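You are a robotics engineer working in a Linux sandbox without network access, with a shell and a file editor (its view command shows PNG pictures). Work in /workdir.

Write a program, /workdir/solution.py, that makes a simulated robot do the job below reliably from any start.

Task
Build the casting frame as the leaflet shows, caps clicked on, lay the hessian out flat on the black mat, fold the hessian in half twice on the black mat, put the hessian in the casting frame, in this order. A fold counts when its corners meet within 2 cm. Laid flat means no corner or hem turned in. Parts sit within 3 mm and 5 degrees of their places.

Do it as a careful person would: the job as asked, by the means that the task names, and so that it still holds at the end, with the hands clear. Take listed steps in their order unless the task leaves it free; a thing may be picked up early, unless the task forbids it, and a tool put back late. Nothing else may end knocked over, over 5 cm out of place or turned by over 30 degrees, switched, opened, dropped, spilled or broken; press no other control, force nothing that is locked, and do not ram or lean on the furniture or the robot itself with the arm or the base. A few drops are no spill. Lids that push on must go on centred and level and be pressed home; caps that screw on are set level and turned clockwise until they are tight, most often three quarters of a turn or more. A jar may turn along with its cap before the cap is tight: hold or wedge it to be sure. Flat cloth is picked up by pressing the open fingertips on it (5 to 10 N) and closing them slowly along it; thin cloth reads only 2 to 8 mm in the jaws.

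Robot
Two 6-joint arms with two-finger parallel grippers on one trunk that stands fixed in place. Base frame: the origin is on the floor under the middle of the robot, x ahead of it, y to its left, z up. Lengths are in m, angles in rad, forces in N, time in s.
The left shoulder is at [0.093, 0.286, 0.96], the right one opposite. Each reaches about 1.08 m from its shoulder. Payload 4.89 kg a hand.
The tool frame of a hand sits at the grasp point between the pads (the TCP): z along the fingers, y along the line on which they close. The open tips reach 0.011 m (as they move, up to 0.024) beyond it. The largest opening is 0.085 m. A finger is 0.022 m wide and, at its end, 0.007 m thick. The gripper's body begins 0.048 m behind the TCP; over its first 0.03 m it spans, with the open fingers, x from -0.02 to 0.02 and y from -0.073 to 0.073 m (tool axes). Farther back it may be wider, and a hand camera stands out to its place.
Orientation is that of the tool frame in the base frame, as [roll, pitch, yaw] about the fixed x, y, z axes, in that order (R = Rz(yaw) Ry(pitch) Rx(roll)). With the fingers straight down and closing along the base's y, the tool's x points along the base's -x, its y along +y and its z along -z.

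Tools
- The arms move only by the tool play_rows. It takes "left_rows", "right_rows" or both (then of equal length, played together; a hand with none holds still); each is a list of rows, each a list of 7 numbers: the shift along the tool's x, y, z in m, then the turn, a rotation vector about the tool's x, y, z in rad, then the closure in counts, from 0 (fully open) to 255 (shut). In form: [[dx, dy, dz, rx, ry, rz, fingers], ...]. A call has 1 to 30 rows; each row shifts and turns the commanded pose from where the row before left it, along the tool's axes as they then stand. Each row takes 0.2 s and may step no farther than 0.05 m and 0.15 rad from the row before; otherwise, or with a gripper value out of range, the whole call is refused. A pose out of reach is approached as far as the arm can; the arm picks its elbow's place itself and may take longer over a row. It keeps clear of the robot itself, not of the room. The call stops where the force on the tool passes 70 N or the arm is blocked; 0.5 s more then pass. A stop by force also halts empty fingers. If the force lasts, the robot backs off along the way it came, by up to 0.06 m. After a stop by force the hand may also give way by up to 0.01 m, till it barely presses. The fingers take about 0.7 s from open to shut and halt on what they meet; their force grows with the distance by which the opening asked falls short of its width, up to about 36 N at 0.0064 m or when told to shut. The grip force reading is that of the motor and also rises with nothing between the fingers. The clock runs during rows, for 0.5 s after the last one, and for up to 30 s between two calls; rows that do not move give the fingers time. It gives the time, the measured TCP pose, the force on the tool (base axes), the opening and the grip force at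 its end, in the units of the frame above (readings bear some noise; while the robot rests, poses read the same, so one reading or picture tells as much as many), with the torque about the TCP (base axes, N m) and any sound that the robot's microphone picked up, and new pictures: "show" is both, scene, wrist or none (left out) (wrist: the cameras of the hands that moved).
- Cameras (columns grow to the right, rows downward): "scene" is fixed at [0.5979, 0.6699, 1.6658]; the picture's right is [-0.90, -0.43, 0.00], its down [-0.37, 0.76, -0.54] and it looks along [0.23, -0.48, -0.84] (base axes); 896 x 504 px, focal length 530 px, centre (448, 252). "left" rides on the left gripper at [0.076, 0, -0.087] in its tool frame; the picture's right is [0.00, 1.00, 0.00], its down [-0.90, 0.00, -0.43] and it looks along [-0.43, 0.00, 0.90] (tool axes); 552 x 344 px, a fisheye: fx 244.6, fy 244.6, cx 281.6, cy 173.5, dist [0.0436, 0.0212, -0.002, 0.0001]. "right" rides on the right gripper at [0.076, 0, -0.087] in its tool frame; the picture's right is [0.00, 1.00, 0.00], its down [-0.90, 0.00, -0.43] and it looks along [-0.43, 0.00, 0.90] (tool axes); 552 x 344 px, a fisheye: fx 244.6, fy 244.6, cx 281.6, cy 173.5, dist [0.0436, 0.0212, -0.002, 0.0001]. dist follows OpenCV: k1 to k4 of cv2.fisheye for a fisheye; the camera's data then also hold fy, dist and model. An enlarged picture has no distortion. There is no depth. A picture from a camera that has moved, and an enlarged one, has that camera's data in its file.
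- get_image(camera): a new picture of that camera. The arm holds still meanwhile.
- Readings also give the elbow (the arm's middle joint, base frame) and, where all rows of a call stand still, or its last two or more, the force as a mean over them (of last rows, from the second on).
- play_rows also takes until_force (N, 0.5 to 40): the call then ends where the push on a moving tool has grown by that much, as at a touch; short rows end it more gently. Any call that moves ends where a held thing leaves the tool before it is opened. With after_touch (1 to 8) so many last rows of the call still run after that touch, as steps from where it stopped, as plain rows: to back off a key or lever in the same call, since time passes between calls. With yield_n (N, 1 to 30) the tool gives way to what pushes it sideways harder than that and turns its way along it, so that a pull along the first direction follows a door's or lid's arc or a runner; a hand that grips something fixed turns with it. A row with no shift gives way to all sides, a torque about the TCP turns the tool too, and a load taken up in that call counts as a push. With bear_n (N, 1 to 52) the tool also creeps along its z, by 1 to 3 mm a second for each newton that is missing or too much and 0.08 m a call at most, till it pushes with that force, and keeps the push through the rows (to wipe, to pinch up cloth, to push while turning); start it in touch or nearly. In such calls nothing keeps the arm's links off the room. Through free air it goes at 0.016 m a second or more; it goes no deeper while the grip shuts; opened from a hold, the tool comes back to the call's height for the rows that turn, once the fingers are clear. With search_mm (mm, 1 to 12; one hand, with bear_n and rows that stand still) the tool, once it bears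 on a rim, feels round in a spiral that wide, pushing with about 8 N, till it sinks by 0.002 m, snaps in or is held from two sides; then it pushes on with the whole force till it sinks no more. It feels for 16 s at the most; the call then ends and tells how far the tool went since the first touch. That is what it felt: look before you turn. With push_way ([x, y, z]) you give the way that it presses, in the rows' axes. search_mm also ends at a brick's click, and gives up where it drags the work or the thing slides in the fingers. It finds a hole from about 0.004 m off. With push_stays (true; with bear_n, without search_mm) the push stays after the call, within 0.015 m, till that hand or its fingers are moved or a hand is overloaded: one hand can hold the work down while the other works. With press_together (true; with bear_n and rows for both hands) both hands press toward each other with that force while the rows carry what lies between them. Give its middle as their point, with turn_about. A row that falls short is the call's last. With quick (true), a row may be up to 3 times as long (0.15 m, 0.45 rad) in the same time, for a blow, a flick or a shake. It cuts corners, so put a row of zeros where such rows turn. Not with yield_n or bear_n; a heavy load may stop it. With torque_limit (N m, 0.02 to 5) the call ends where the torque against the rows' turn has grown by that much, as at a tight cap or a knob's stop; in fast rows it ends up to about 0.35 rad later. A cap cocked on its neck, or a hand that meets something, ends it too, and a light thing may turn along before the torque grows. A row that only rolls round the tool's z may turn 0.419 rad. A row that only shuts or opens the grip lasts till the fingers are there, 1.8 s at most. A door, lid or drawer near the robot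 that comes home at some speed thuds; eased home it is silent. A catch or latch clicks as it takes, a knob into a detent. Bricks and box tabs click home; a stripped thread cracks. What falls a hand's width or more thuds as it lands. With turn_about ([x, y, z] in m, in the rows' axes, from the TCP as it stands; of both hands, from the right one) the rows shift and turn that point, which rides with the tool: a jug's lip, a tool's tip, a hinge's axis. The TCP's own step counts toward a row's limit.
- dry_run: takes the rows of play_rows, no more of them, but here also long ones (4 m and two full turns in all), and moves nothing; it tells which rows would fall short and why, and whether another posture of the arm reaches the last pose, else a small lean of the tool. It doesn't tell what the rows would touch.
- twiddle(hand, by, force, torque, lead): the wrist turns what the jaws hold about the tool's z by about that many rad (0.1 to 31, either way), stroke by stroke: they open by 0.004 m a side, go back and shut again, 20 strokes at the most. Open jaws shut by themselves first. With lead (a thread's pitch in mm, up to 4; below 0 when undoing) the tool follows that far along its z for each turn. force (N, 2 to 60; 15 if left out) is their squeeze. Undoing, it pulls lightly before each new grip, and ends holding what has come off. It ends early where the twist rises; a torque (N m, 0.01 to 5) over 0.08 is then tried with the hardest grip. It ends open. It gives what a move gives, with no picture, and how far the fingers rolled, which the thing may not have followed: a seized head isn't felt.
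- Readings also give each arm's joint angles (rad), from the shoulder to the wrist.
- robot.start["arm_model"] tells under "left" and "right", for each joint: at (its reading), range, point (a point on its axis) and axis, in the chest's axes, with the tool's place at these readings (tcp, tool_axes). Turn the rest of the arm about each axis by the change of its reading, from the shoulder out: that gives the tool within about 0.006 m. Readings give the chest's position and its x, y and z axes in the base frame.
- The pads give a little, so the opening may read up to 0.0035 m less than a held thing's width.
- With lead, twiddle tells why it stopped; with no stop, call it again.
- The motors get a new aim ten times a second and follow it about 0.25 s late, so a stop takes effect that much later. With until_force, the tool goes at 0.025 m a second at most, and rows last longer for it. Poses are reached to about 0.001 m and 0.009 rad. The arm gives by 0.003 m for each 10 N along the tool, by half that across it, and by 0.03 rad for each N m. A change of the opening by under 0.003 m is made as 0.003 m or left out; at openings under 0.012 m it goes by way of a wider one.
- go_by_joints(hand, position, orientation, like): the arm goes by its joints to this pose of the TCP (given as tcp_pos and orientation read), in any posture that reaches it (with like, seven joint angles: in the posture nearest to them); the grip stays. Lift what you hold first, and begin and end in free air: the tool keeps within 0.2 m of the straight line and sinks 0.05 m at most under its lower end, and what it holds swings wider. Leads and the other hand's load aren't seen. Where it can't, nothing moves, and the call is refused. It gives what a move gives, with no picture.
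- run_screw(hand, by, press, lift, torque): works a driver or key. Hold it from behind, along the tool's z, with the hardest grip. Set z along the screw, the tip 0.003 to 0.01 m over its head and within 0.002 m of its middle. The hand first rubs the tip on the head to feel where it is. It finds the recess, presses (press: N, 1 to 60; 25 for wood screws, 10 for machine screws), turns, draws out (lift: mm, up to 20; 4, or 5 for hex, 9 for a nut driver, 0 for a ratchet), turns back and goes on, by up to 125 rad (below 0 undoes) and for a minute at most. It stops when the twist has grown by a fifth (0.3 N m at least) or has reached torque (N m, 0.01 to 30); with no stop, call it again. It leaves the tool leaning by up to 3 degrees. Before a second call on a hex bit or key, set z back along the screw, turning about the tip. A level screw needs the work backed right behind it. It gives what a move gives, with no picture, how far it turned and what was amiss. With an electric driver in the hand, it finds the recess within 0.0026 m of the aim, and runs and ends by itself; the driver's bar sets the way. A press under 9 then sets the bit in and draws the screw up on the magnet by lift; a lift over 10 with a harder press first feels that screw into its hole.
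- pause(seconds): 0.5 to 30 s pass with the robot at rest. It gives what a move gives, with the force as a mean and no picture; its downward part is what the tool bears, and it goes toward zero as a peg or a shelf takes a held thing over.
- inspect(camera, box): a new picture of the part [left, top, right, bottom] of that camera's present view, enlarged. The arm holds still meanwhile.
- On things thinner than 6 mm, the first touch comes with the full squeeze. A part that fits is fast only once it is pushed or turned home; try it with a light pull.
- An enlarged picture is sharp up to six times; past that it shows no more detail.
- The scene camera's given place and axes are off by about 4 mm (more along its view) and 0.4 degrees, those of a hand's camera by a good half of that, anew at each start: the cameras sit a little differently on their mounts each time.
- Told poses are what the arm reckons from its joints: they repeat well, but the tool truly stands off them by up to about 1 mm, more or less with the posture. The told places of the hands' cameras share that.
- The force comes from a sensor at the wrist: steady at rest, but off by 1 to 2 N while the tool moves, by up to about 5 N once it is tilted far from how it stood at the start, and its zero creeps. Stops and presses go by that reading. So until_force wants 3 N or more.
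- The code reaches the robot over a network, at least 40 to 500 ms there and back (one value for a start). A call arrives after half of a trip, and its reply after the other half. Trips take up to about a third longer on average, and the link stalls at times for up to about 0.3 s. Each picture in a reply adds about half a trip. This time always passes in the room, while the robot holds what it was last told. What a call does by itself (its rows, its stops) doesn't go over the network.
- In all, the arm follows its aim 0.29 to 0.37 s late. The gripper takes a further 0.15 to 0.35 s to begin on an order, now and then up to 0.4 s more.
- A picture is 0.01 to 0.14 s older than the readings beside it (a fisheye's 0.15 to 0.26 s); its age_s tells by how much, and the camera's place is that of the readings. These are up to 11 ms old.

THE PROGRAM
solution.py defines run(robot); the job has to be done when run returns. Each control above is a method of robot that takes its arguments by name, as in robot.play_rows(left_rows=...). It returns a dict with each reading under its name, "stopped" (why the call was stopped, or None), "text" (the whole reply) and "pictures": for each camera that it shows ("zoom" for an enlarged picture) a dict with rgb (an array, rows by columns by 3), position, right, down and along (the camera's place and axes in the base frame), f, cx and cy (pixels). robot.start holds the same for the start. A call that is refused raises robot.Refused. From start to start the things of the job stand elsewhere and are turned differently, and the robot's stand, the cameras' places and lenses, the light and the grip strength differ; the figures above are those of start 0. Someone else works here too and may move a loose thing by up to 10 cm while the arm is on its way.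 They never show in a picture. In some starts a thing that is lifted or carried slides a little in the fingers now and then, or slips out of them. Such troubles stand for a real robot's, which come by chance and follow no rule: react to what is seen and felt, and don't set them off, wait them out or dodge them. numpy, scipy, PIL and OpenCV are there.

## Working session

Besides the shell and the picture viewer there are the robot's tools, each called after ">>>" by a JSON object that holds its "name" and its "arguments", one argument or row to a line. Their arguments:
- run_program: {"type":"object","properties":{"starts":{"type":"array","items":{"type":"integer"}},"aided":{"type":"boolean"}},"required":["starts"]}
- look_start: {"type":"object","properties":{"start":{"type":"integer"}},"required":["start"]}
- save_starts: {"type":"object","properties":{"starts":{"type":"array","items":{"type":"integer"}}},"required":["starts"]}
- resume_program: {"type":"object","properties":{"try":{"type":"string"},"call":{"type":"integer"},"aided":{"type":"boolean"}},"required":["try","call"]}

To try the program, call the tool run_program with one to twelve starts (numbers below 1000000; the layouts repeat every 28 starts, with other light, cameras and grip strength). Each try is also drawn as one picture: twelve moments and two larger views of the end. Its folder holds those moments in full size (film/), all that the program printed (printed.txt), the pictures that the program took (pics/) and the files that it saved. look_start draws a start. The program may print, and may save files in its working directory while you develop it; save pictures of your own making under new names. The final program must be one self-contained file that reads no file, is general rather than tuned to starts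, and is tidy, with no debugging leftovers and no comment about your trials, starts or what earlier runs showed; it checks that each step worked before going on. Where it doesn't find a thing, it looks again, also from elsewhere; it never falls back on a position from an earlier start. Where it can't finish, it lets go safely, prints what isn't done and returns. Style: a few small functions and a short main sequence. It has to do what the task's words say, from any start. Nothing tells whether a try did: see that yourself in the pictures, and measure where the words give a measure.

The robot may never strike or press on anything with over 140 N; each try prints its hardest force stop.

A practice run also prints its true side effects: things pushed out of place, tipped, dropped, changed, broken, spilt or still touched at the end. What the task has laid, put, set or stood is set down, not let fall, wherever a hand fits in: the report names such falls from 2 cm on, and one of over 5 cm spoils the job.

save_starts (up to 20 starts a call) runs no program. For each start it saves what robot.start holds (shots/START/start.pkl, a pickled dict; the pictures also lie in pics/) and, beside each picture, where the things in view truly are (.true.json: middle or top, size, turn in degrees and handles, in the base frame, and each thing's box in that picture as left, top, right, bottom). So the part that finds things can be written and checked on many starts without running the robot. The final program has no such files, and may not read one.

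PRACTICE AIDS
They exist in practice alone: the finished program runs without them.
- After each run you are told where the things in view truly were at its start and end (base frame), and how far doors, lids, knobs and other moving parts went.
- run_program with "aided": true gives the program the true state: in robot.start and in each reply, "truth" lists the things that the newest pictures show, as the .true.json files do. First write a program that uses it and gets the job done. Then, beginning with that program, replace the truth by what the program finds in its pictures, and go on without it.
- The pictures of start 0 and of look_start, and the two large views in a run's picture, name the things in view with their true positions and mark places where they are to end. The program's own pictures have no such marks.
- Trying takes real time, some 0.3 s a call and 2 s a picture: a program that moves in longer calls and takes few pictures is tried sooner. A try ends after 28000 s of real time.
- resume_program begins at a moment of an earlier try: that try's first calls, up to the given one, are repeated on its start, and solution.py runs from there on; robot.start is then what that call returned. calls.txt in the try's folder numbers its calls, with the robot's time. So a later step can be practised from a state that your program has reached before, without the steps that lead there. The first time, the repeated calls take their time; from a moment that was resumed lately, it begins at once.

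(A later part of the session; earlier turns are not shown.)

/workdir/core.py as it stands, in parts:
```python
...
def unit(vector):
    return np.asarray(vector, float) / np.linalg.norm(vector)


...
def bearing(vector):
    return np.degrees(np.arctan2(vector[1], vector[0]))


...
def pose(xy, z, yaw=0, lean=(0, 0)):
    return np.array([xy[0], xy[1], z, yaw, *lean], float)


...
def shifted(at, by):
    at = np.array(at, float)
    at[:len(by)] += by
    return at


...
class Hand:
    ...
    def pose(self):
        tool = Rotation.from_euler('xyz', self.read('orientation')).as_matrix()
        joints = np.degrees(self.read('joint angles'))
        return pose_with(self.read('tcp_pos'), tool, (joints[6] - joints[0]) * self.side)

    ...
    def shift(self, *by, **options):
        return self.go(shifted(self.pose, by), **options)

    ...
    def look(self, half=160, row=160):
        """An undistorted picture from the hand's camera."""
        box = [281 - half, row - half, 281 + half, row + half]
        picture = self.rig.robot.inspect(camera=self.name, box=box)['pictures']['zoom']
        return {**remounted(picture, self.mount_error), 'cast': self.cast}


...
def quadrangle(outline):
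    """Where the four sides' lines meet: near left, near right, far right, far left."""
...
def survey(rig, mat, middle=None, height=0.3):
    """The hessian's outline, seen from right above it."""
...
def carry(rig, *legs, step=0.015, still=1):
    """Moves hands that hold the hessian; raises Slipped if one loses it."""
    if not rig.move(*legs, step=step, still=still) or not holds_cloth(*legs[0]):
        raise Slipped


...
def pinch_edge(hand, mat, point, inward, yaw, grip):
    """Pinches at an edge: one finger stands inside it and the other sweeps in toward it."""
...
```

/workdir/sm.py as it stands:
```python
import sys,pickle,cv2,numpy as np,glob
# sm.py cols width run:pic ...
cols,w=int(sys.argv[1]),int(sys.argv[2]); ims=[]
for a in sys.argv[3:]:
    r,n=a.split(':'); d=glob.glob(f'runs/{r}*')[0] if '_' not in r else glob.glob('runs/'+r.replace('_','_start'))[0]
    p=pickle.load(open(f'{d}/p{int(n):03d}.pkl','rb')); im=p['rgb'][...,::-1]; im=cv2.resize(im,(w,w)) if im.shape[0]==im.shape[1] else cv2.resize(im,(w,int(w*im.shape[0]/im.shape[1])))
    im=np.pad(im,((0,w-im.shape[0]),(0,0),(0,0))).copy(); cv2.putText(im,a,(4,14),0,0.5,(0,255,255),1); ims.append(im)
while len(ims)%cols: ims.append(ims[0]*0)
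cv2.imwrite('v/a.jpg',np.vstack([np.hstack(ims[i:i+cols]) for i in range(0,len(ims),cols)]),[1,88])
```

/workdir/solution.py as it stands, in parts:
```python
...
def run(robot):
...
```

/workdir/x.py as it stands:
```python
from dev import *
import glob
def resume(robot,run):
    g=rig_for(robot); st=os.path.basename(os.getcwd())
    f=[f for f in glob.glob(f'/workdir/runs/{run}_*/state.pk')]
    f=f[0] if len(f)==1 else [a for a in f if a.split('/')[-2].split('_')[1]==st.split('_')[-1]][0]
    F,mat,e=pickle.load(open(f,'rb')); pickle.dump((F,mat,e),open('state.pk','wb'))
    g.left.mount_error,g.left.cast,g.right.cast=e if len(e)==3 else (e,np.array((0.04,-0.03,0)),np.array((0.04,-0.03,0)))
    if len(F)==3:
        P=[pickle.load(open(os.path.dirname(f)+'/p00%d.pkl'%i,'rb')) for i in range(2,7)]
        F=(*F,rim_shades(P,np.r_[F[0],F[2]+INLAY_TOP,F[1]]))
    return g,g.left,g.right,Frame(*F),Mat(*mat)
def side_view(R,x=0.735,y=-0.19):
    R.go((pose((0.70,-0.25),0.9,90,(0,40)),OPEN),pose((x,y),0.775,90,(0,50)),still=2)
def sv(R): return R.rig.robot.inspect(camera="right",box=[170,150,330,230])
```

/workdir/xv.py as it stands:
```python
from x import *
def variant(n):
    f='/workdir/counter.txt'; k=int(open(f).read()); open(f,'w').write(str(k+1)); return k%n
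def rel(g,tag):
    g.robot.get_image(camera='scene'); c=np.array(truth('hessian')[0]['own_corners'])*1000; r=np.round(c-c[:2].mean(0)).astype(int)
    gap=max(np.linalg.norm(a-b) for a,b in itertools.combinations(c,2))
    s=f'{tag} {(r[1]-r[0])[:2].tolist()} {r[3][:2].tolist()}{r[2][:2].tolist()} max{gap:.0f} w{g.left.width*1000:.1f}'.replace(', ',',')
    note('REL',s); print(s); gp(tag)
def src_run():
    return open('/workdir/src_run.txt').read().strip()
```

>>> {"name": "resume_program", "arguments": {
  "try": "100_start116",
  "call": 102,
  "aided": true
}}

```text
start 116: the program ran to its end; ended at 252 s after 12 calls; force stops 0; side effects: scrim is still touched; picture: runs/104_start116/film.png
truly, at the start (base frame, m): long fence middle [0.937, 0.266, 0.759], turned -89.0 degrees; short fence middle [0.994, 0.053, 0.758], turned -89.0 degrees; long fence middle [1.011, 0.34, 0.758], turned -80.0 degrees; short fence middle [1.046, 0.035, 0.758], turned -92.0 degrees; pin cap middle [0.717, 0.454, 0.749], turned 26.0 degrees; pin cap middle [0.734, 0.499, 0.749], turned -10.0 degrees; pin cap middle [0.688, 0.491, 0.749], turned -3.0 degrees; pin cap middle [0.872, 0.452, 0.749], turned 25.0 degrees; hessian middle [0.782, -0.016, 0.759], its own corners [[0.764, 0.093, 0.743], [0.796, -0.004, 0.743], [0.867, -0.114, 0.743], [0.679, -0.031, 0.743]], 35% lying open; black mat top [0.785, -0.015, 0.742], turned -90.0 degrees; casting frame top [0.77, 0.305, 0.761], turned -90.0 degrees; red peg middle [0.79, -0.26, 0.748], turned -95.0 degrees
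truly, at the end (base frame, m): long fence middle [0.937, 0.266, 0.759], turned -89.0 degrees; short fence middle [0.994, 0.053, 0.758], turned -89.0 degrees; long fence middle [1.011, 0.34, 0.758], turned -80.0 degrees; short fence middle [1.046, 0.035, 0.758], turned -92.0 degrees; pin cap middle [0.717, 0.454, 0.749], turned 26.0 degrees; pin cap middle [0.734, 0.499, 0.749], turned -10.0 degrees; pin cap middle [0.688, 0.491, 0.749], turned -3.0 degrees; pin cap middle [0.872, 0.452, 0.749], turned 25.0 degrees; hessian middle [0.78, -0.035, 0.747], its own corners [[0.846, 0.021, 0.745], [0.844, 0.02, 0.743], [0.829, 0.032, 0.754], [0.848, 0.027, 0.752]], 25% lying open; black mat top [0.785, -0.015, 0.742], turned -90.0 degrees; casting frame top [0.77, 0.305, 0.761], turned -90.0 degrees; red peg middle [0.79, -0.26, 0.748], turned -95.0 degrees; yellow peg middle [0.85, -0.26, 0.748], turned -86.0 degrees; blue tin middle [1.03, -0.17, 0.757], turned -90.0 degrees; grey t-shirt middle [0.894, -0.53, 0.742], its own corners (two of the hem, then the upper outer ends) [[0.634, -0.712, 0.742], [0.634, -0.348, 0.743], [1.021, -0.255, 0.743], [1.021, -0.805, 0.743]], the middle of its top edge [1.118, -0.53, 0.742], 100% lying open
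Grip(inside=0.032, outside=0.014, tilt=10, force=5, draw=0) 0
fold2 [2,-4] [0,8][-8,10] max19 w85.0
pinched [-2,0] [3,6][-16,12] max22 w3.1
```

>>> {"name": "resume_program", "arguments": {
  "try": "100_start116",
  "call": 102,
  "aided": true
}}

```text
start 116: the program ran to its end; ended at 251 s after 12 calls; force stops 0; side effects: scrim is still touched; picture: runs/105_start116/film.png
truly, at the start (base frame, m): long fence middle [0.937, 0.266, 0.759], turned -89.0 degrees; short fence middle [0.994, 0.053, 0.758], turned -89.0 degrees; long fence middle [1.011, 0.34, 0.758], turned -80.0 degrees; short fence middle [1.046, 0.035, 0.758], turned -92.0 degrees; pin cap middle [0.717, 0.454, 0.749], turned 26.0 degrees; pin cap middle [0.734, 0.499, 0.749], turned -10.0 degrees; pin cap middle [0.688, 0.491, 0.749], turned -3.0 degrees; pin cap middle [0.872, 0.452, 0.749], turned 25.0 degrees; hessian middle [0.782, -0.016, 0.759], its own corners [[0.764, 0.093, 0.743], [0.796, -0.004, 0.743], [0.867, -0.114, 0.743], [0.679, -0.031, 0.743]], 35% lying open; black mat top [0.785, -0.015, 0.742], turned -90.0 degrees; casting frame top [0.77, 0.305, 0.761], turned -90.0 degrees; red peg middle [0.79, -0.26, 0.748], turned -95.0 degrees
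truly, at the end (base frame, m): long fence middle [0.937, 0.266, 0.759], turned -89.0 degrees; short fence middle [0.994, 0.053, 0.758], turned -89.0 degrees; long fence middle [1.011, 0.34, 0.758], turned -80.0 degrees; short fence middle [1.046, 0.035, 0.758], turned -92.0 degrees; pin cap middle [0.717, 0.454, 0.749], turned 26.0 degrees; pin cap middle [0.734, 0.499, 0.749], turned -10.0 degrees; pin cap middle [0.688, 0.491, 0.749], turned -3.0 degrees; pin cap middle [0.872, 0.452, 0.749], turned 25.0 degrees; hessian middle [0.779, -0.034, 0.746], its own corners [[0.843, 0.022, 0.744], [0.844, 0.019, 0.743], [0.837, 0.03, 0.756], [0.845, 0.029, 0.749]], 27% lying open; black mat top [0.785, -0.015, 0.742], turned -90.0 degrees; casting frame top [0.77, 0.305, 0.761], turned -90.0 degrees; red peg middle [0.79, -0.26, 0.748], turned -95.0 degrees; yellow peg middle [0.85, -0.26, 0.748], turned -86.0 degrees; blue tin middle [1.03, -0.17, 0.757], turned -90.0 degrees; grey t-shirt middle [0.894, -0.53, 0.742], its own corners (two of the hem, then the upper outer ends) [[0.634, -0.712, 0.742], [0.634, -0.348, 0.743], [1.021, -0.255, 0.743], [1.021, -0.805, 0.743]], the middle of its top edge [1.118, -0.53, 0.742], 100% lying open
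Grip(inside=0.013, outside=0.014, tilt=25, force=5, draw=0) 0
fold2 [2,-4] [0,8][-8,10] max19 w85.0
pinched [0,-4] [2,8][-6,10] max18 w0.0
```

>>> {"name": "resume_program", "arguments": {
  "try": "100_start116",
  "call": 102,
  "aided": true
}}

```text
start 116: the program ran to its end; ended at 251 s after 12 calls; force stops 0; side effects: scrim is still touched; picture: runs/106_start116/film.png
truly, at the start (base frame, m): long fence middle [0.937, 0.266, 0.759], turned -89.0 degrees; short fence middle [0.994, 0.053, 0.758], turned -89.0 degrees; long fence middle [1.011, 0.34, 0.758], turned -80.0 degrees; short fence middle [1.046, 0.035, 0.758], turned -92.0 degrees; pin cap middle [0.717, 0.454, 0.749], turned 26.0 degrees; pin cap middle [0.734, 0.499, 0.749], turned -10.0 degrees; pin cap middle [0.688, 0.491, 0.749], turned -3.0 degrees; pin cap middle [0.872, 0.452, 0.749], turned 25.0 degrees; hessian middle [0.782, -0.016, 0.759], its own corners [[0.764, 0.093, 0.743], [0.796, -0.004, 0.743], [0.867, -0.114, 0.743], [0.679, -0.031, 0.743]], 35% lying open; black mat top [0.785, -0.015, 0.742], turned -90.0 degrees; casting frame top [0.77, 0.305, 0.761], turned -90.0 degrees; red peg middle [0.79, -0.26, 0.748], turned -95.0 degrees
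truly, at the end (base frame, m): long fence middle [0.937, 0.266, 0.759], turned -89.0 degrees; short fence middle [0.994, 0.053, 0.758], turned -89.0 degrees; long fence middle [1.011, 0.34, 0.758], turned -80.0 degrees; short fence middle [1.046, 0.035, 0.758], turned -92.0 degrees; pin cap middle [0.717, 0.454, 0.749], turned 26.0 degrees; pin cap middle [0.734, 0.499, 0.749], turned -10.0 degrees; pin cap middle [0.688, 0.491, 0.749], turned -3.0 degrees; pin cap middle [0.872, 0.452, 0.749], turned 25.0 degrees; hessian middle [0.778, -0.034, 0.747], its own corners [[0.842, 0.022, 0.744], [0.843, 0.019, 0.743], [0.836, 0.03, 0.756], [0.843, 0.029, 0.749]], 26% lying open; black mat top [0.785, -0.015, 0.742], turned -90.0 degrees; casting frame top [0.77, 0.305, 0.761], turned -90.0 degrees; red peg middle [0.79, -0.26, 0.748], turned -95.0 degrees; yellow peg middle [0.85, -0.26, 0.748], turned -86.0 degrees; blue tin middle [1.03, -0.17, 0.757], turned -90.0 degrees; grey t-shirt middle [0.894, -0.53, 0.742], its own corners (two of the hem, then the upper outer ends) [[0.634, -0.712, 0.742], [0.634, -0.348, 0.743], [1.021, -0.255, 0.743], [1.021, -0.805, 0.743]], the middle of its top edge [1.118, -0.53, 0.742], 100% lying open
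Grip(inside=0.021, outside=0.014, tilt=0, force=10, draw=0) 0
fold2 [2,-4] [0,8][-8,10] max19 w85.0
pinched [0,-4] [0,8][-6,10] max18 w7.0
```

```bash
cd /workdir; ls runs/102_start116; python3 - <<'EOF'
import subprocess,glob
a=[]
for r in range(102,107):
    n=len(glob.glob(f'runs/{r}_start116/p0*.pkl')); a.append(f'{r}_116:{n}')
subprocess.run(['python3','sm.py','3','420','102_116:1']+a)
EOF
```

```text
calls.txt
film
film.png
log.txt
p001.pkl
p002.pkl
p003.pkl
p004.pkl
pics
printed.txt
solution.py
state.pk
```

View /workdir/v/a.jpg

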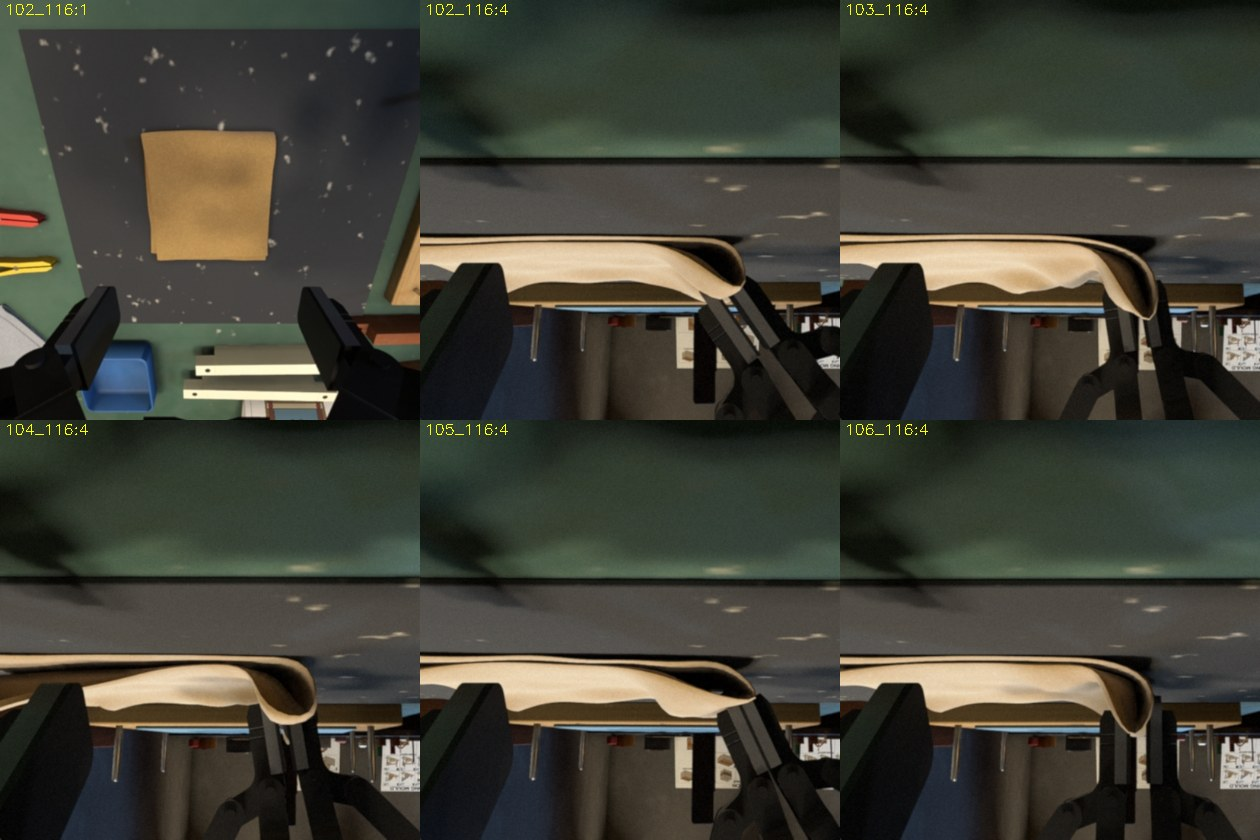

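```bash
cd /workdir && for d in runs/098_start{100,101,104,111,112} runs/100_start{106,111,113,115,117}; do echo $d; grep -E "GAPS (fold2|pinched|dragged|released|gripped)|excess|faces L.*w=[0-9.]*$" $d/log.txt | head -12 | sed -e 's/^\[\([0-9]*\) p\([0-9]*\).*s\] /\1 p\2 /' -e 's/ 01:.* c / /' -e 's/ F\[.*w=/ w=/' -e 's/, /,/g' | cut -c1-120 | grep -vE "fold2|pinched|dragged"; done 2>&1 | head -70
```

```text
runs/098_start100
87 p14 faces L[0.5627 0.0223 0.7525][-98.1  66.7 -15.4] w=0.0027
96 p15 excess 0.0015
120 p20 GAPS released [[569,-65,725],[571,-67,724],[559,-65,740],[560,-63,736]] 0.2700 0.7570
123 p21 excess -0.0001
130 p22 faces L[ 0.5602 -0.1282  0.7461][-89.   85.3   1.5] w=0.0039
131 p23 GAPS gripped [[560,-66,738],[562,-68,737],[557,-66,754],[557,-62,748]] 0.2800 0.7580
runs/098_start101
86 p14 faces L[0.5637 0.0221 0.7522][-98.3  66.9 -15.3] w=0.0023
94 p15 excess 0.0013
118 p20 GAPS released [[569,-70,723],[572,-72,721],[557,-71,730],[559,-69,727]] 0.2600 0.7580
121 p21 excess -0.0045
128 p22 faces L[ 0.5607 -0.1315  0.7453][-87.8  84.7   2.8] w=0.004
129 p23 GAPS gripped [[560,-71,735],[561,-73,734],[551,-70,750],[553,-67,745]] 0.2600 0.7580
runs/098_start104
88 p14 faces L[0.5624 0.0187 0.7526][-98.   67.  -15.5] w=0.0027
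96 p15 excess -0.0012
120 p20 GAPS released [[570,-70,726],[572,-70,726],[558,-69,736],[558,-67,734]] 0.2600 0.7580
123 p21 excess -0.0009
130 p22 faces L[ 0.5601 -0.1326  0.7454][-88.6  85.    2.2] w=0.0044
131 p23 GAPS gripped [[562,-70,737],[564,-71,735],[555,-69,750],[554,-67,747]] 0.2600 0.7600
runs/098_start111
86 p14 faces L[0.5607 0.0206 0.7521][-98.2  66.8 -15.5] w=0.0028
95 p15 excess -0.0011
119 p20 GAPS released [[574,-71,714],[576,-71,714],[557,-73,720],[558,-72,719]] 0.2500 0.7590
122 p21 excess -0.0053
128 p22 excess -0.0012
135 p23 faces L[ 0.5587 -0.131   0.7449][-87.2  84.9   4.5] w=0.0109
140 p23 faces L[ 0.5552 -0.1303  0.7449][-87.3  84.8   3.7] w=0.0084
141 p24 GAPS gripped [[565,-78,720],[571,-81,718],[538,-70,744],[542,-77,733]] 0.2700 0.7630
runs/098_start112
87 p14 faces L[0.563  0.0206 0.7517][-97.9  66.9 -14.9] w=0.0032
96 p15 excess 0.0066
102 p16 excess 0.0031
126 p21 GAPS released [[574,-73,714],[575,-74,713],[560,-72,727],[561,-69,727]] 0.2500 0.7570
129 p22 excess -0.0050
135 p23 excess -0.0025
142 p24 faces L[ 0.5604 -0.1303  0.7456][-88.4  84.6   2.8] w=0.0108
147 p24 faces L[ 0.5563 -0.1308  0.7446][-88.1  85.    2.8] w=0.004
148 p25 GAPS gripped [[581,-85,714],[583,-75,708],[545,-70,737],[551,-74,729]] 0.2700 0.7670
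runs/100_start106
86 p14 faces L[0.5622 0.0205 0.7518][-98.2  66.7 -15.4] w=0.0315
91 p14 faces L[0.5575 0.021  0.7526][-98.1  67.  -15.1] w=0.0023
100 p15 excess 0.0024
124 p20 GAPS released [[573,-82,711],[575,-81,711],[549,-89,721],[556,-80,716]] 0.2600 0.7610
127 p21 excess -0.0066
134 p22 faces L[ 0.559  -0.1425  0.7452][-82.6  84.2  11.1] w=0.0048
135 p23 GAPS gripped [[552,-80,734],[564,-90,722],[539,-88,754],[544,-76,749]] 0.2700 0.7580
runs/100_start111
87 p14 faces L[0.5614 0.0212 0.7526][-98.   66.7 -15.5] w=0.0028
96 p15 excess -0.0046
120 p20 GAPS released [[574,-69,736],[576,-70,735],[567,-68,747],[568,-66,744]] 0.2600 0.7570
123 p21 excess -0.0073
130 p22 faces L[ 0.5594 -0.1299  0.7459][-91.8  85.   -2.5] w=0.0046
131 p23 GAPS gripped [[570,-69,740],[572,-70,739],[564,-68,750],[565,-66,747]] 0.2600 0.7590
runs/100_start113
88 p14 faces L[0.5592 0.0188 0.7511][-98.3  66.9 -15.4] w=0.0027
97 p15 excess -0.0039
121 p20 GAPS released [[574,-64,730],[576,-63,730],[563,-65,742],[566,-60,740]] 0.2700 0.7560
124 p21 excess 0.0009
131 p22 faces L[ 0.5572 -0.1265  0.7435][-91.4  85.   -2. ] w=0.0048
132 p23 GAPS gripped [[568,-63,735],[570,-63,734],[561,-65,749],[564,-59,746]] 0.2800 0.7580
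runs/100_start115
87 p14 faces L[0.5609 0.0229 0.7524][-98.2  66.9 -15.4] w=0.0023
96 p15 excess -0.0053
102 p16 excess -0.0025
136 p22 GAPS released [[589,-60,742],[591,-59,741],[590,-61,752],[590,-60,749]] 0.2500 0.7700
139 p23 excess -0.0062
146 p24 faces L[ 0.5583 -0.1163  0.7457][-99.6  84.  -14. ] w=0.0042
147 p25 GAPS gripped [[588,-59,742],[590,-58,741],[588,-60,750],[588,-60,746]] 0.2500 0.7720
```

```bash
cd /workdir && cat > solution.py <<'EOF'
import sys; sys.path.insert(0,'/workdir')
from xv import *
V=[(Grip(0.021,0.014,0,10,0),0.035,((0.47,0.024,22),(0.82,0.066,44),(0.98,0.119,66),(1,0.165,88)))]
def run(robot):
    g,L,R,F,mat=resume(robot,'100')
    grip,off,trail=V[variant(len(V))]; print(grip,off)
    c=quadrangle(survey(g,mat,np.array((0.775,-0.035)),0.19)); rel(g,'fold2')
    fold, inward = c[0]+off*unit(c[1]-c[0]), bearing(c[0] - c[1]) - 90
    L.go(pose(fold, mat.z + 0.14, inward - 90))
    pinch_edge(L, mat, fold, inward, inward - 90, grip); rel(g,'pinched')
    s=L.pose; xe=mat.edge+off-0.02
    carry(g, *[{L: pose((s[0]+f*(xe-s[0]), s[1] - y), s[2], turn - 90)} for f, y, turn in trail], step=0.012)
    rel(g,'dragged'); L.look()
    L.go((shifted(L.pose, (0, -0.006)), 0.02), still=2)
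    L.go(shifted(L.pose, (0, -0.004, 0.05)), step=0.015)
    d = quadrangle(survey(g, mat, L.pose[:2] + (0.03, 0.05), 0.19)); rel(g,'released'); print(d)
EOF
echo 0 > counter.txt
```

```text
(no output)
```

>>> {"name": "resume_program", "arguments": {
  "try": "100_start116",
  "call": 102,
  "aided": true
}}

```text
start 116: the program crashed; ended at 249 s after 11 calls; force stops 0; side effects: none; picture: runs/107_start116/film.png
truly, at the start (base frame, m): long fence middle [0.937, 0.266, 0.759], turned -89.0 degrees; short fence middle [0.994, 0.053, 0.758], turned -89.0 degrees; long fence middle [1.011, 0.34, 0.758], turned -80.0 degrees; short fence middle [1.046, 0.035, 0.758], turned -92.0 degrees; pin cap middle [0.717, 0.454, 0.749], turned 26.0 degrees; pin cap middle [0.734, 0.499, 0.749], turned -10.0 degrees; pin cap middle [0.688, 0.491, 0.749], turned -3.0 degrees; pin cap middle [0.872, 0.452, 0.749], turned 25.0 degrees; hessian middle [0.782, -0.016, 0.759], its own corners [[0.764, 0.093, 0.743], [0.796, -0.004, 0.743], [0.867, -0.114, 0.743], [0.679, -0.031, 0.743]], 35% lying open; black mat top [0.785, -0.015, 0.742], turned -90.0 degrees; casting frame top [0.77, 0.305, 0.761], turned -90.0 degrees; red peg middle [0.79, -0.26, 0.748], turned -95.0 degrees
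truly, at the end (base frame, m): long fence middle [0.937, 0.266, 0.759], turned -89.0 degrees; short fence middle [0.994, 0.053, 0.758], turned -89.0 degrees; long fence middle [1.011, 0.34, 0.758], turned -80.0 degrees; short fence middle [1.046, 0.035, 0.758], turned -92.0 degrees; pin cap middle [0.717, 0.454, 0.749], turned 26.0 degrees; pin cap middle [0.734, 0.499, 0.749], turned -10.0 degrees; pin cap middle [0.688, 0.491, 0.749], turned -3.0 degrees; pin cap middle [0.872, 0.452, 0.749], turned 25.0 degrees; hessian middle [0.773, -0.035, 0.745], its own corners [[0.839, 0.022, 0.744], [0.84, 0.02, 0.743], [0.828, 0.029, 0.756], [0.84, 0.028, 0.75]], 26% lying open; black mat top [0.785, -0.015, 0.742], turned -90.0 degrees; casting frame top [0.77, 0.305, 0.761], turned -90.0 degrees; red peg middle [0.79, -0.26, 0.748], turned -95.0 degrees; yellow peg middle [0.85, -0.26, 0.748], turned -86.0 degrees; blue tin middle [1.03, -0.17, 0.757], turned -90.0 degrees; grey t-shirt middle [0.894, -0.53, 0.742], its own corners (two of the hem, then the upper outer ends) [[0.634, -0.712, 0.742], [0.634, -0.348, 0.743], [1.021, -0.255, 0.743], [1.021, -0.805, 0.743]], the middle of its top edge [1.118, -0.53, 0.742], 100% lying open
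Grip(inside=0.021, outside=0.014, tilt=0, force=10, draw=0) 0.035
fold2 [2,-4] [0,8][-8,10] max19 w85.0
pinched [0,-2] [0,8][-6,8] max16 w0.0
Traceback (most recent call last):
  File "solution.py", line 12, in run
    carry(g, *[{L: pose((s[0]+f*(xe-s[0]), s[1] - y), s[2], turn - 90)} for f, y, turn in trail], step=0.012)
    ~~~~~^^^^^^^^^^^^^^^^^^^^^^^^^^^^^^^^^^^^^^^^^^^^^^^^^^^^^^^^^^^^^^^^^^^^^^^^^^^^^^^^^^^^^^^^^^^^^^^^^^^^
  File "/workdir/core.py", line 1002, in carry
    raise Slipped
core.Slipped
```

```bash
cd /workdir && cat > solution.py <<'EOF'
import sys; sys.path.insert(0,'/workdir')
from xv import *
V=[Grip(0.021,0.014,10,5,0.006),Grip(0.026,0.014,0,8,0),Grip(0.021,0.014,0,8,0.006),Grip(0.026,0.014,10,8,0.006),Grip(0.021,0.014,20,8,0.006),Grip(0.026,0.014,20,8,0),Grip(0.018,0.014,10,8,0.006),Grip(0.032,0.014,10,8,0.006)]
def run(robot):
    g,L,R,F,mat=resume(robot,'100')
    for off in (0.035,0.025):
      for grip in V:
        c=quadrangle(survey(g,mat,np.array((0.775,-0.035)),0.19)); rel(g,'  before')
        fold, inward = c[0]+off*unit(c[1]-c[0]), bearing(c[0] - c[1]) - 90
        L.go(pose(fold, mat.z + 0.14, inward - 90))
        pinch_edge(L, mat, fold, inward, inward - 90, grip); rel(g,f'{off} {tuple(grip)}')
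        L.go((shifted(L.pose, (-0.006,0)), 0.02), still=2)
        L.go(shifted(L.pose, (-0.004, 0, 0.05)), step=0.015)
EOF
```

```text
(no output)
```

>>> {"name": "resume_program", "arguments": {
  "try": "100_start116",
  "call": 102,
  "aided": true
}}

```text
start 116: the program ran to its end; ended at 569 s after 204 calls; force stops 0; side effects: none; picture: runs/108_start116/film.png
truly, at the start (base frame, m): long fence middle [0.937, 0.266, 0.759], turned -89.0 degrees; short fence middle [0.994, 0.053, 0.758], turned -89.0 degrees; long fence middle [1.011, 0.34, 0.758], turned -80.0 degrees; short fence middle [1.046, 0.035, 0.758], turned -92.0 degrees; pin cap middle [0.717, 0.454, 0.749], turned 26.0 degrees; pin cap middle [0.734, 0.499, 0.749], turned -10.0 degrees; pin cap middle [0.688, 0.491, 0.749], turned -3.0 degrees; pin cap middle [0.872, 0.452, 0.749], turned 25.0 degrees; hessian middle [0.782, -0.016, 0.759], its own corners [[0.764, 0.093, 0.743], [0.796, -0.004, 0.743], [0.867, -0.114, 0.743], [0.679, -0.031, 0.743]], 35% lying open; black mat top [0.785, -0.015, 0.742], turned -90.0 degrees; casting frame top [0.77, 0.305, 0.761], turned -90.0 degrees; red peg middle [0.79, -0.26, 0.748], turned -95.0 degrees
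truly, at the end (base frame, m): long fence middle [0.937, 0.266, 0.759], turned -89.0 degrees; short fence middle [0.994, 0.053, 0.758], turned -89.0 degrees; long fence middle [1.011, 0.34, 0.758], turned -80.0 degrees; short fence middle [1.046, 0.035, 0.758], turned -92.0 degrees; pin cap middle [0.717, 0.454, 0.749], turned 26.0 degrees; pin cap middle [0.734, 0.499, 0.749], turned -10.0 degrees; pin cap middle [0.688, 0.491, 0.749], turned -3.0 degrees; pin cap middle [0.872, 0.452, 0.749], turned 25.0 degrees; hessian middle [0.797, -0.016, 0.749], its own corners [[0.88, 0.007, 0.743], [0.865, 0.011, 0.743], [0.844, 0.073, 0.745], [0.885, 0.015, 0.752]], 31% lying open; black mat top [0.785, -0.015, 0.742], turned -90.0 degrees; casting frame top [0.77, 0.305, 0.761], turned -90.0 degrees; red peg middle [0.79, -0.26, 0.748], turned -95.0 degrees; yellow peg middle [0.85, -0.26, 0.748], turned -86.0 degrees; blue tin middle [1.03, -0.17, 0.757], turned -90.0 degrees; grey t-shirt middle [0.894, -0.53, 0.742], its own corners (two of the hem, then the upper outer ends) [[0.634, -0.712, 0.742], [0.634, -0.348, 0.743], [1.021, -0.255, 0.743], [1.021, -0.805, 0.743]], the middle of its top edge [1.118, -0.53, 0.742], 100% lying open; casting frame leaflet middle [1.172, 0.227, 0.873], turned -90.0 degrees
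  before [2,-4] [0,8][-8,10] max19 w85.0
0.035 (0.021,0.014,10,5,0.006) [0,-4] [2,8][-22,26] max36 w4.3
  before [0,-4] [2,8][-22,24] max36 w85.0
0.035 (0.026,0.014,0,8,0) [0,-4] [4,8][-18,22] max32 w0.0
  before [0,-4] [4,8][-18,22] max31 w84.6
0.035 (0.021,0.014,0,8,0.006) [0,-4] [4,8][-18,22] max31 w1.2
  before [0,-4] [4,8][-18,22] max31 w84.6
0.035 (0.026,0.014,10,8,0.006) [-6,-2] [6,9][-17,27] max34 w2.7
  before [-8,0] [6,8][-17,26] max34 w84.6
0.035 (0.021,0.014,20,8,0.006) [-10,0] [7,7][-20,31] max40 w3.9
  before [-8,0] [8,8][-24,34] max45 w85.0
0.035 (0.026,0.014,20,8,0) [-10,0] [8,8][-26,36] max49 w3.5
  before [-10,0] [8,6][-28,36] max50 w84.6
0.035 (0.018,0.014,10,8,0.006) [-12,0] [9,8][-36,46] max63 w2.7
  before [-12,0] [9,8][-35,46] max62 w84.2
0.035 (0.032,0.014,10,8,0.006) [-16,2] [12,7][-44,58] max79 w3.1
  before [-16,2] [12,7][-42,58] max77 w85.0
0.025 (0.021,0.014,10,5,0.006) [-16,4] [12,6][-44,67] max86 w1.6
  before [-16,4] [12,6][-46,68] max88 w85.0
0.025 (0.026,0.014,0,8,0) [-16,4] [12,6][-42,66] max84 w0.0
  before [-16,4] [12,6][-36,64] max79 w84.6
0.025 (0.021,0.014,0,8,0.006) [-16,4] [12,6][-36,64] max79 w0.0
  before [-16,4] [12,6][-36,64] max79 w85.0
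0.025 (0.026,0.014,10,8,0.006) [-16,4] [12,6][-36,63] max78 w0.0
  before [-16,4] [12,6][-36,63] max78 w84.6
0.025 (0.021,0.014,20,8,0.006) [-16,4] [12,6][-36,64] max79 w0.0
  before [-16,4] [12,6][-36,63] max78 w84.6
0.025 (0.026,0.014,20,8,0) [-16,4] [12,6][-36,63] max78 w0.0
  before [-16,4] [12,6][-36,64] max79 w85.0
0.025 (0.018,0.014,10,8,0.006) [-16,4] [12,6][-36,63] max78 w0.0
  before [-16,4] [12,6][-36,63] max78 w84.2
0.025 (0.032,0.014,10,8,0.006) [-16,4] [12,6][-28,64] max75 w1.6
```

```bash
cd /workdir && cat > solution.py <<'EOF'
import sys; sys.path.insert(0,'/workdir')
from xv import *
def hemview(L,c,tilt=55):
    p=np.r_[c[0]+(0.03,0),0.75]
    L.go((pose(p[:2]+(0,0.1),0.88,-90),OPEN))
    at=pose(p[:2]+(0,0.085),0.79,-90,(0,-tilt)); L.go(at,still=2)
    return L.rig.robot.inspect(camera='left',box=[181,130,381,260])
def run(robot):
    g,L,R,F,mat=resume(robot,'100')
    c=quadrangle(survey(g,mat,np.array((0.775,-0.035)),0.19)); rel(g,'  before')
    L.go(pose(c.mean(0)+(-0.03,0.03),0.82,0,(0,0)),still=2); L.look(110,150)
    hemview(L,c); L.shift(0,0,0.1)
    fold, inward = c[0]+0.035*unit(c[1]-c[0]), bearing(c[0] - c[1]) - 90
    L.go(pose(fold, mat.z + 0.14, inward - 90))
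    pinch_edge(L, mat, fold, inward, inward - 90, FOLD_GRIP); rel(g,'pinched')
    L.go((shifted(L.pose, (-0.006,0)), 0.02), still=2)
    L.go(shifted(L.pose, (-0.004, 0, 0.05)), step=0.015)
    L.go((pose(c.mean(0)+(-0.03,0.03),0.82,0,(0,0)),OPEN),still=2); L.look(110,150)
    hemview(L,c); rel(g,'after')
EOF
```

```text
(no output)
```

>>> {"name": "resume_program", "arguments": {
  "try": "100_start116",
  "call": 102,
  "aided": true
}}

```text
start 116: the program ran to its end; ended at 270 s after 25 calls; force stops 0; side effects: none; picture: runs/109_start116/film.png
truly, at the start (base frame, m): long fence middle [0.937, 0.266, 0.759], turned -89.0 degrees; short fence middle [0.994, 0.053, 0.758], turned -89.0 degrees; long fence middle [1.011, 0.34, 0.758], turned -80.0 degrees; short fence middle [1.046, 0.035, 0.758], turned -92.0 degrees; pin cap middle [0.717, 0.454, 0.749], turned 26.0 degrees; pin cap middle [0.734, 0.499, 0.749], turned -10.0 degrees; pin cap middle [0.688, 0.491, 0.749], turned -3.0 degrees; pin cap middle [0.872, 0.452, 0.749], turned 25.0 degrees; hessian middle [0.782, -0.016, 0.759], its own corners [[0.764, 0.093, 0.743], [0.796, -0.004, 0.743], [0.867, -0.114, 0.743], [0.679, -0.031, 0.743]], 35% lying open; black mat top [0.785, -0.015, 0.742], turned -90.0 degrees; casting frame top [0.77, 0.305, 0.761], turned -90.0 degrees; red peg middle [0.79, -0.26, 0.748], turned -95.0 degrees
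truly, at the end (base frame, m): long fence middle [0.937, 0.266, 0.759], turned -89.0 degrees; short fence middle [0.994, 0.053, 0.758], turned -89.0 degrees; long fence middle [1.011, 0.34, 0.758], turned -80.0 degrees; short fence middle [1.046, 0.035, 0.758], turned -92.0 degrees; pin cap middle [0.717, 0.454, 0.749], turned 26.0 degrees; pin cap middle [0.734, 0.499, 0.749], turned -10.0 degrees; pin cap middle [0.688, 0.491, 0.749], turned -3.0 degrees; pin cap middle [0.872, 0.452, 0.749], turned 25.0 degrees; hessian middle [0.777, -0.034, 0.746], its own corners [[0.842, 0.022, 0.744], [0.843, 0.019, 0.743], [0.837, 0.028, 0.756], [0.845, 0.028, 0.749]], 28% lying open; black mat top [0.785, -0.015, 0.742], turned -90.0 degrees; casting frame top [0.77, 0.305, 0.761], turned -90.0 degrees; red peg middle [0.79, -0.26, 0.748], turned -95.0 degrees; yellow peg middle [0.85, -0.26, 0.748], turned -86.0 degrees; blue tin middle [1.03, -0.17, 0.757], turned -90.0 degrees; grey t-shirt middle [0.894, -0.53, 0.742], its own corners (two of the hem, then the upper outer ends) [[0.634, -0.712, 0.742], [0.634, -0.348, 0.743], [1.021, -0.255, 0.743], [1.021, -0.805, 0.743]], the middle of its top edge [1.118, -0.53, 0.742], 100% lying open; casting frame leaflet middle [1.172, 0.227, 0.873], turned -90.0 degrees
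  before [2,-4] [0,8][-8,10] max19 w85.0
pinched [0,-4] [2,8][-6,8] max18 w4.7
after [0,-4] [2,8][-6,8] max17 w84.6
```

```bash
cd /workdir && python3 sm.py 2 600 109_116:3 109_116:6 109_116:4 109_116:7
```

```text
(no output)
```

View /workdir/v/a.jpg

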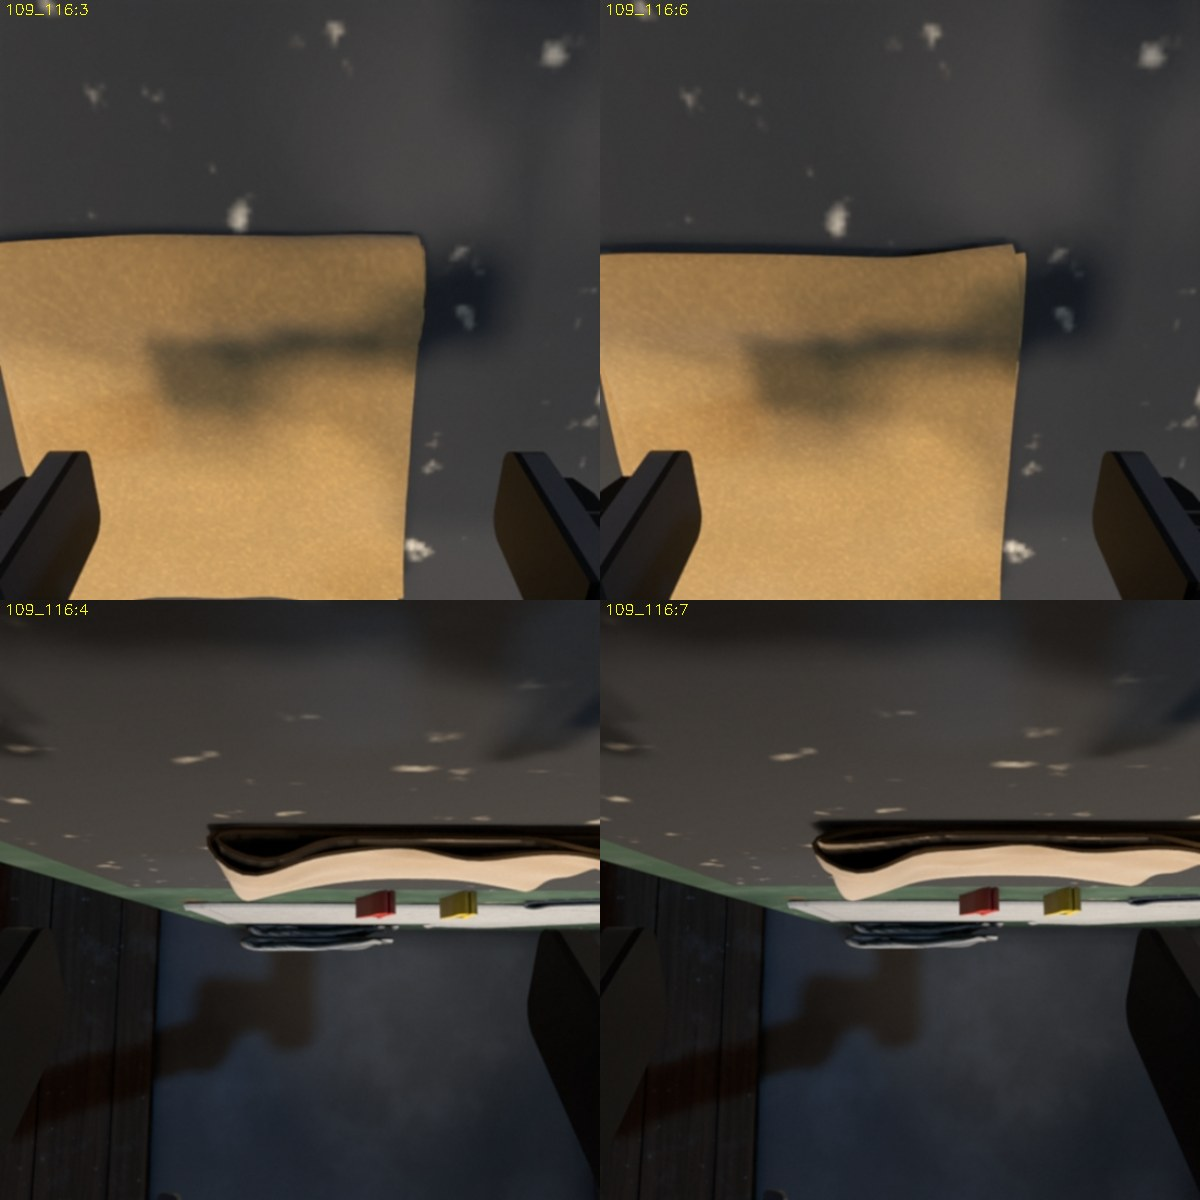

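```bash
cd /workdir && ls runs | sed 's/_start.*//' | uniq -c | awk '{printf "%s:%s ",$2,$1}'; echo; for d in $(ls runs | awk -F_ '!s[$1]++'); do n=${d%%_*}; if [ $((10#$n)) -ge 22 ] && [ $((10#$n)) -le 75 ]; then echo "$d $(wc -l < runs/$d/solution.py) $(grep -oE 'def [a-z_0-9]+' runs/$d/solution.py | cut -c5- | tr '\n' ' ' | cut -c1-80) | $(grep -h GAPS runs/$d/log.txt 2>/dev/null | awk '{for(i=1;i<=NF;i++) if($i=="GAPS") printf "%s ",$(i+1)}' | cut -c1-110)"; fi; done
```

```text
003:1 004:1 005:1 006:1 007:1 008:1 009:1 010:1 011:1 012:1 013:1 014:1 015:1 016:1 017:1 018:1 019:1 020:12 021:1 022:1 023:1 024:1 025:1 026:1 027:1 028:1 029:1 030:1 031:1 032:1 033:1 034:1 035:1 036:1 037:1 038:1 039:1 040:1 041:1 042:1 043:1 044:1 045:1 046:1 047:1 048:1 049:1 050:1 051:1 052:12 053:6 054:6 055:1 056:1 057:6 058:1 059:6 060:1 061:1 062:1 063:1 064:1 065:1 066:1 067:1 068:6 069:6 070:1 071:1 072:1 073:1 074:1 075:1 076:12 077:1 078:1 079:1 080:12 081:1 082:1 083:6 084:8 085:1 086:1 087:6 088:6 089:3 090:8 091:1 092:1 093:8 094:1 095:1 096:1 097:1 098:8 099:1 100:10 101:1 102:1 103:1 104:1 105:1 106:1 107:1 108:1 109:1 
022_start21 8 run  | 
023_start21 8 run  | 
024_start21 10 run  | 
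025_start9 10 run  | 
026_start10 15 run  | 
027_start10 13 run  | 
028_start10 9 run  | 
029_start10 13 run  | 
030_start10 18 run  | 
031_start10 15 run  | 
032_start10 10 run  | 
033_start10 16 steps run  | 
034_start10 14 run  | 
035_start10 12 run  | 
036_start10 8 run  | 
037_start10 18 run  | 
038_start10 18 run  | 
039_start10 18 run  | 
040_start10 13 run  | 
041_start10 13 run  | 
042_start10 12 run  | 
043_start10 11 run  | 
044_start10 11 run  | 
045_start10 18 run  | 
046_start10 10 run  | 
047_start10 19 run  | 
048_start10 14 run  | 
049_start10 10 run  | 
050_start10 18 run  | 
051_start10 18 run  | 
052_start30 8 run  | 
053_start30 10 run  | 
054_start30 7 run  | 
055_start31 11 run  | 
056_start31 15 run  | 
057_start36 12 run  | 
058_start40 7 run  | 
059_start42 13 run  | flat fold1 fold2 frame 
060_start47 16 run  | end 
061_start47 16 run  | end 
062_start47 13 run  | start pressed drag turn drag2 end 
063_start47 26 run held  | start closed hang laid touch open end 
064_start47 25 run tip held  | start pinched dragged released faces hang touch end 
065_start47 6 run  | start gripped over released fold2 
066_start47 6 run  | start gripped over released fold2 
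067_start47 22 run tip held  | start pinched released faces hang touch end 
068_start48 13 run  | flat fold1 fold2 frame 
069_start48 14 run  | flat fold1 fold2 pinched dragged released gripped hang down frame 
070_start49 5 run  | start pinched hang over touch open end 
071_start48 5 run  | start pinched hang over touch open end 
072_start49 11 run  | start pressed pressed up 
073_start49 9 run  | start pressed pinched dragged released gripped hang down frame 
074_start49 15 run  | 
075_start48 9 run  | start pressed pinched dragged released gripped hang down frame 
```

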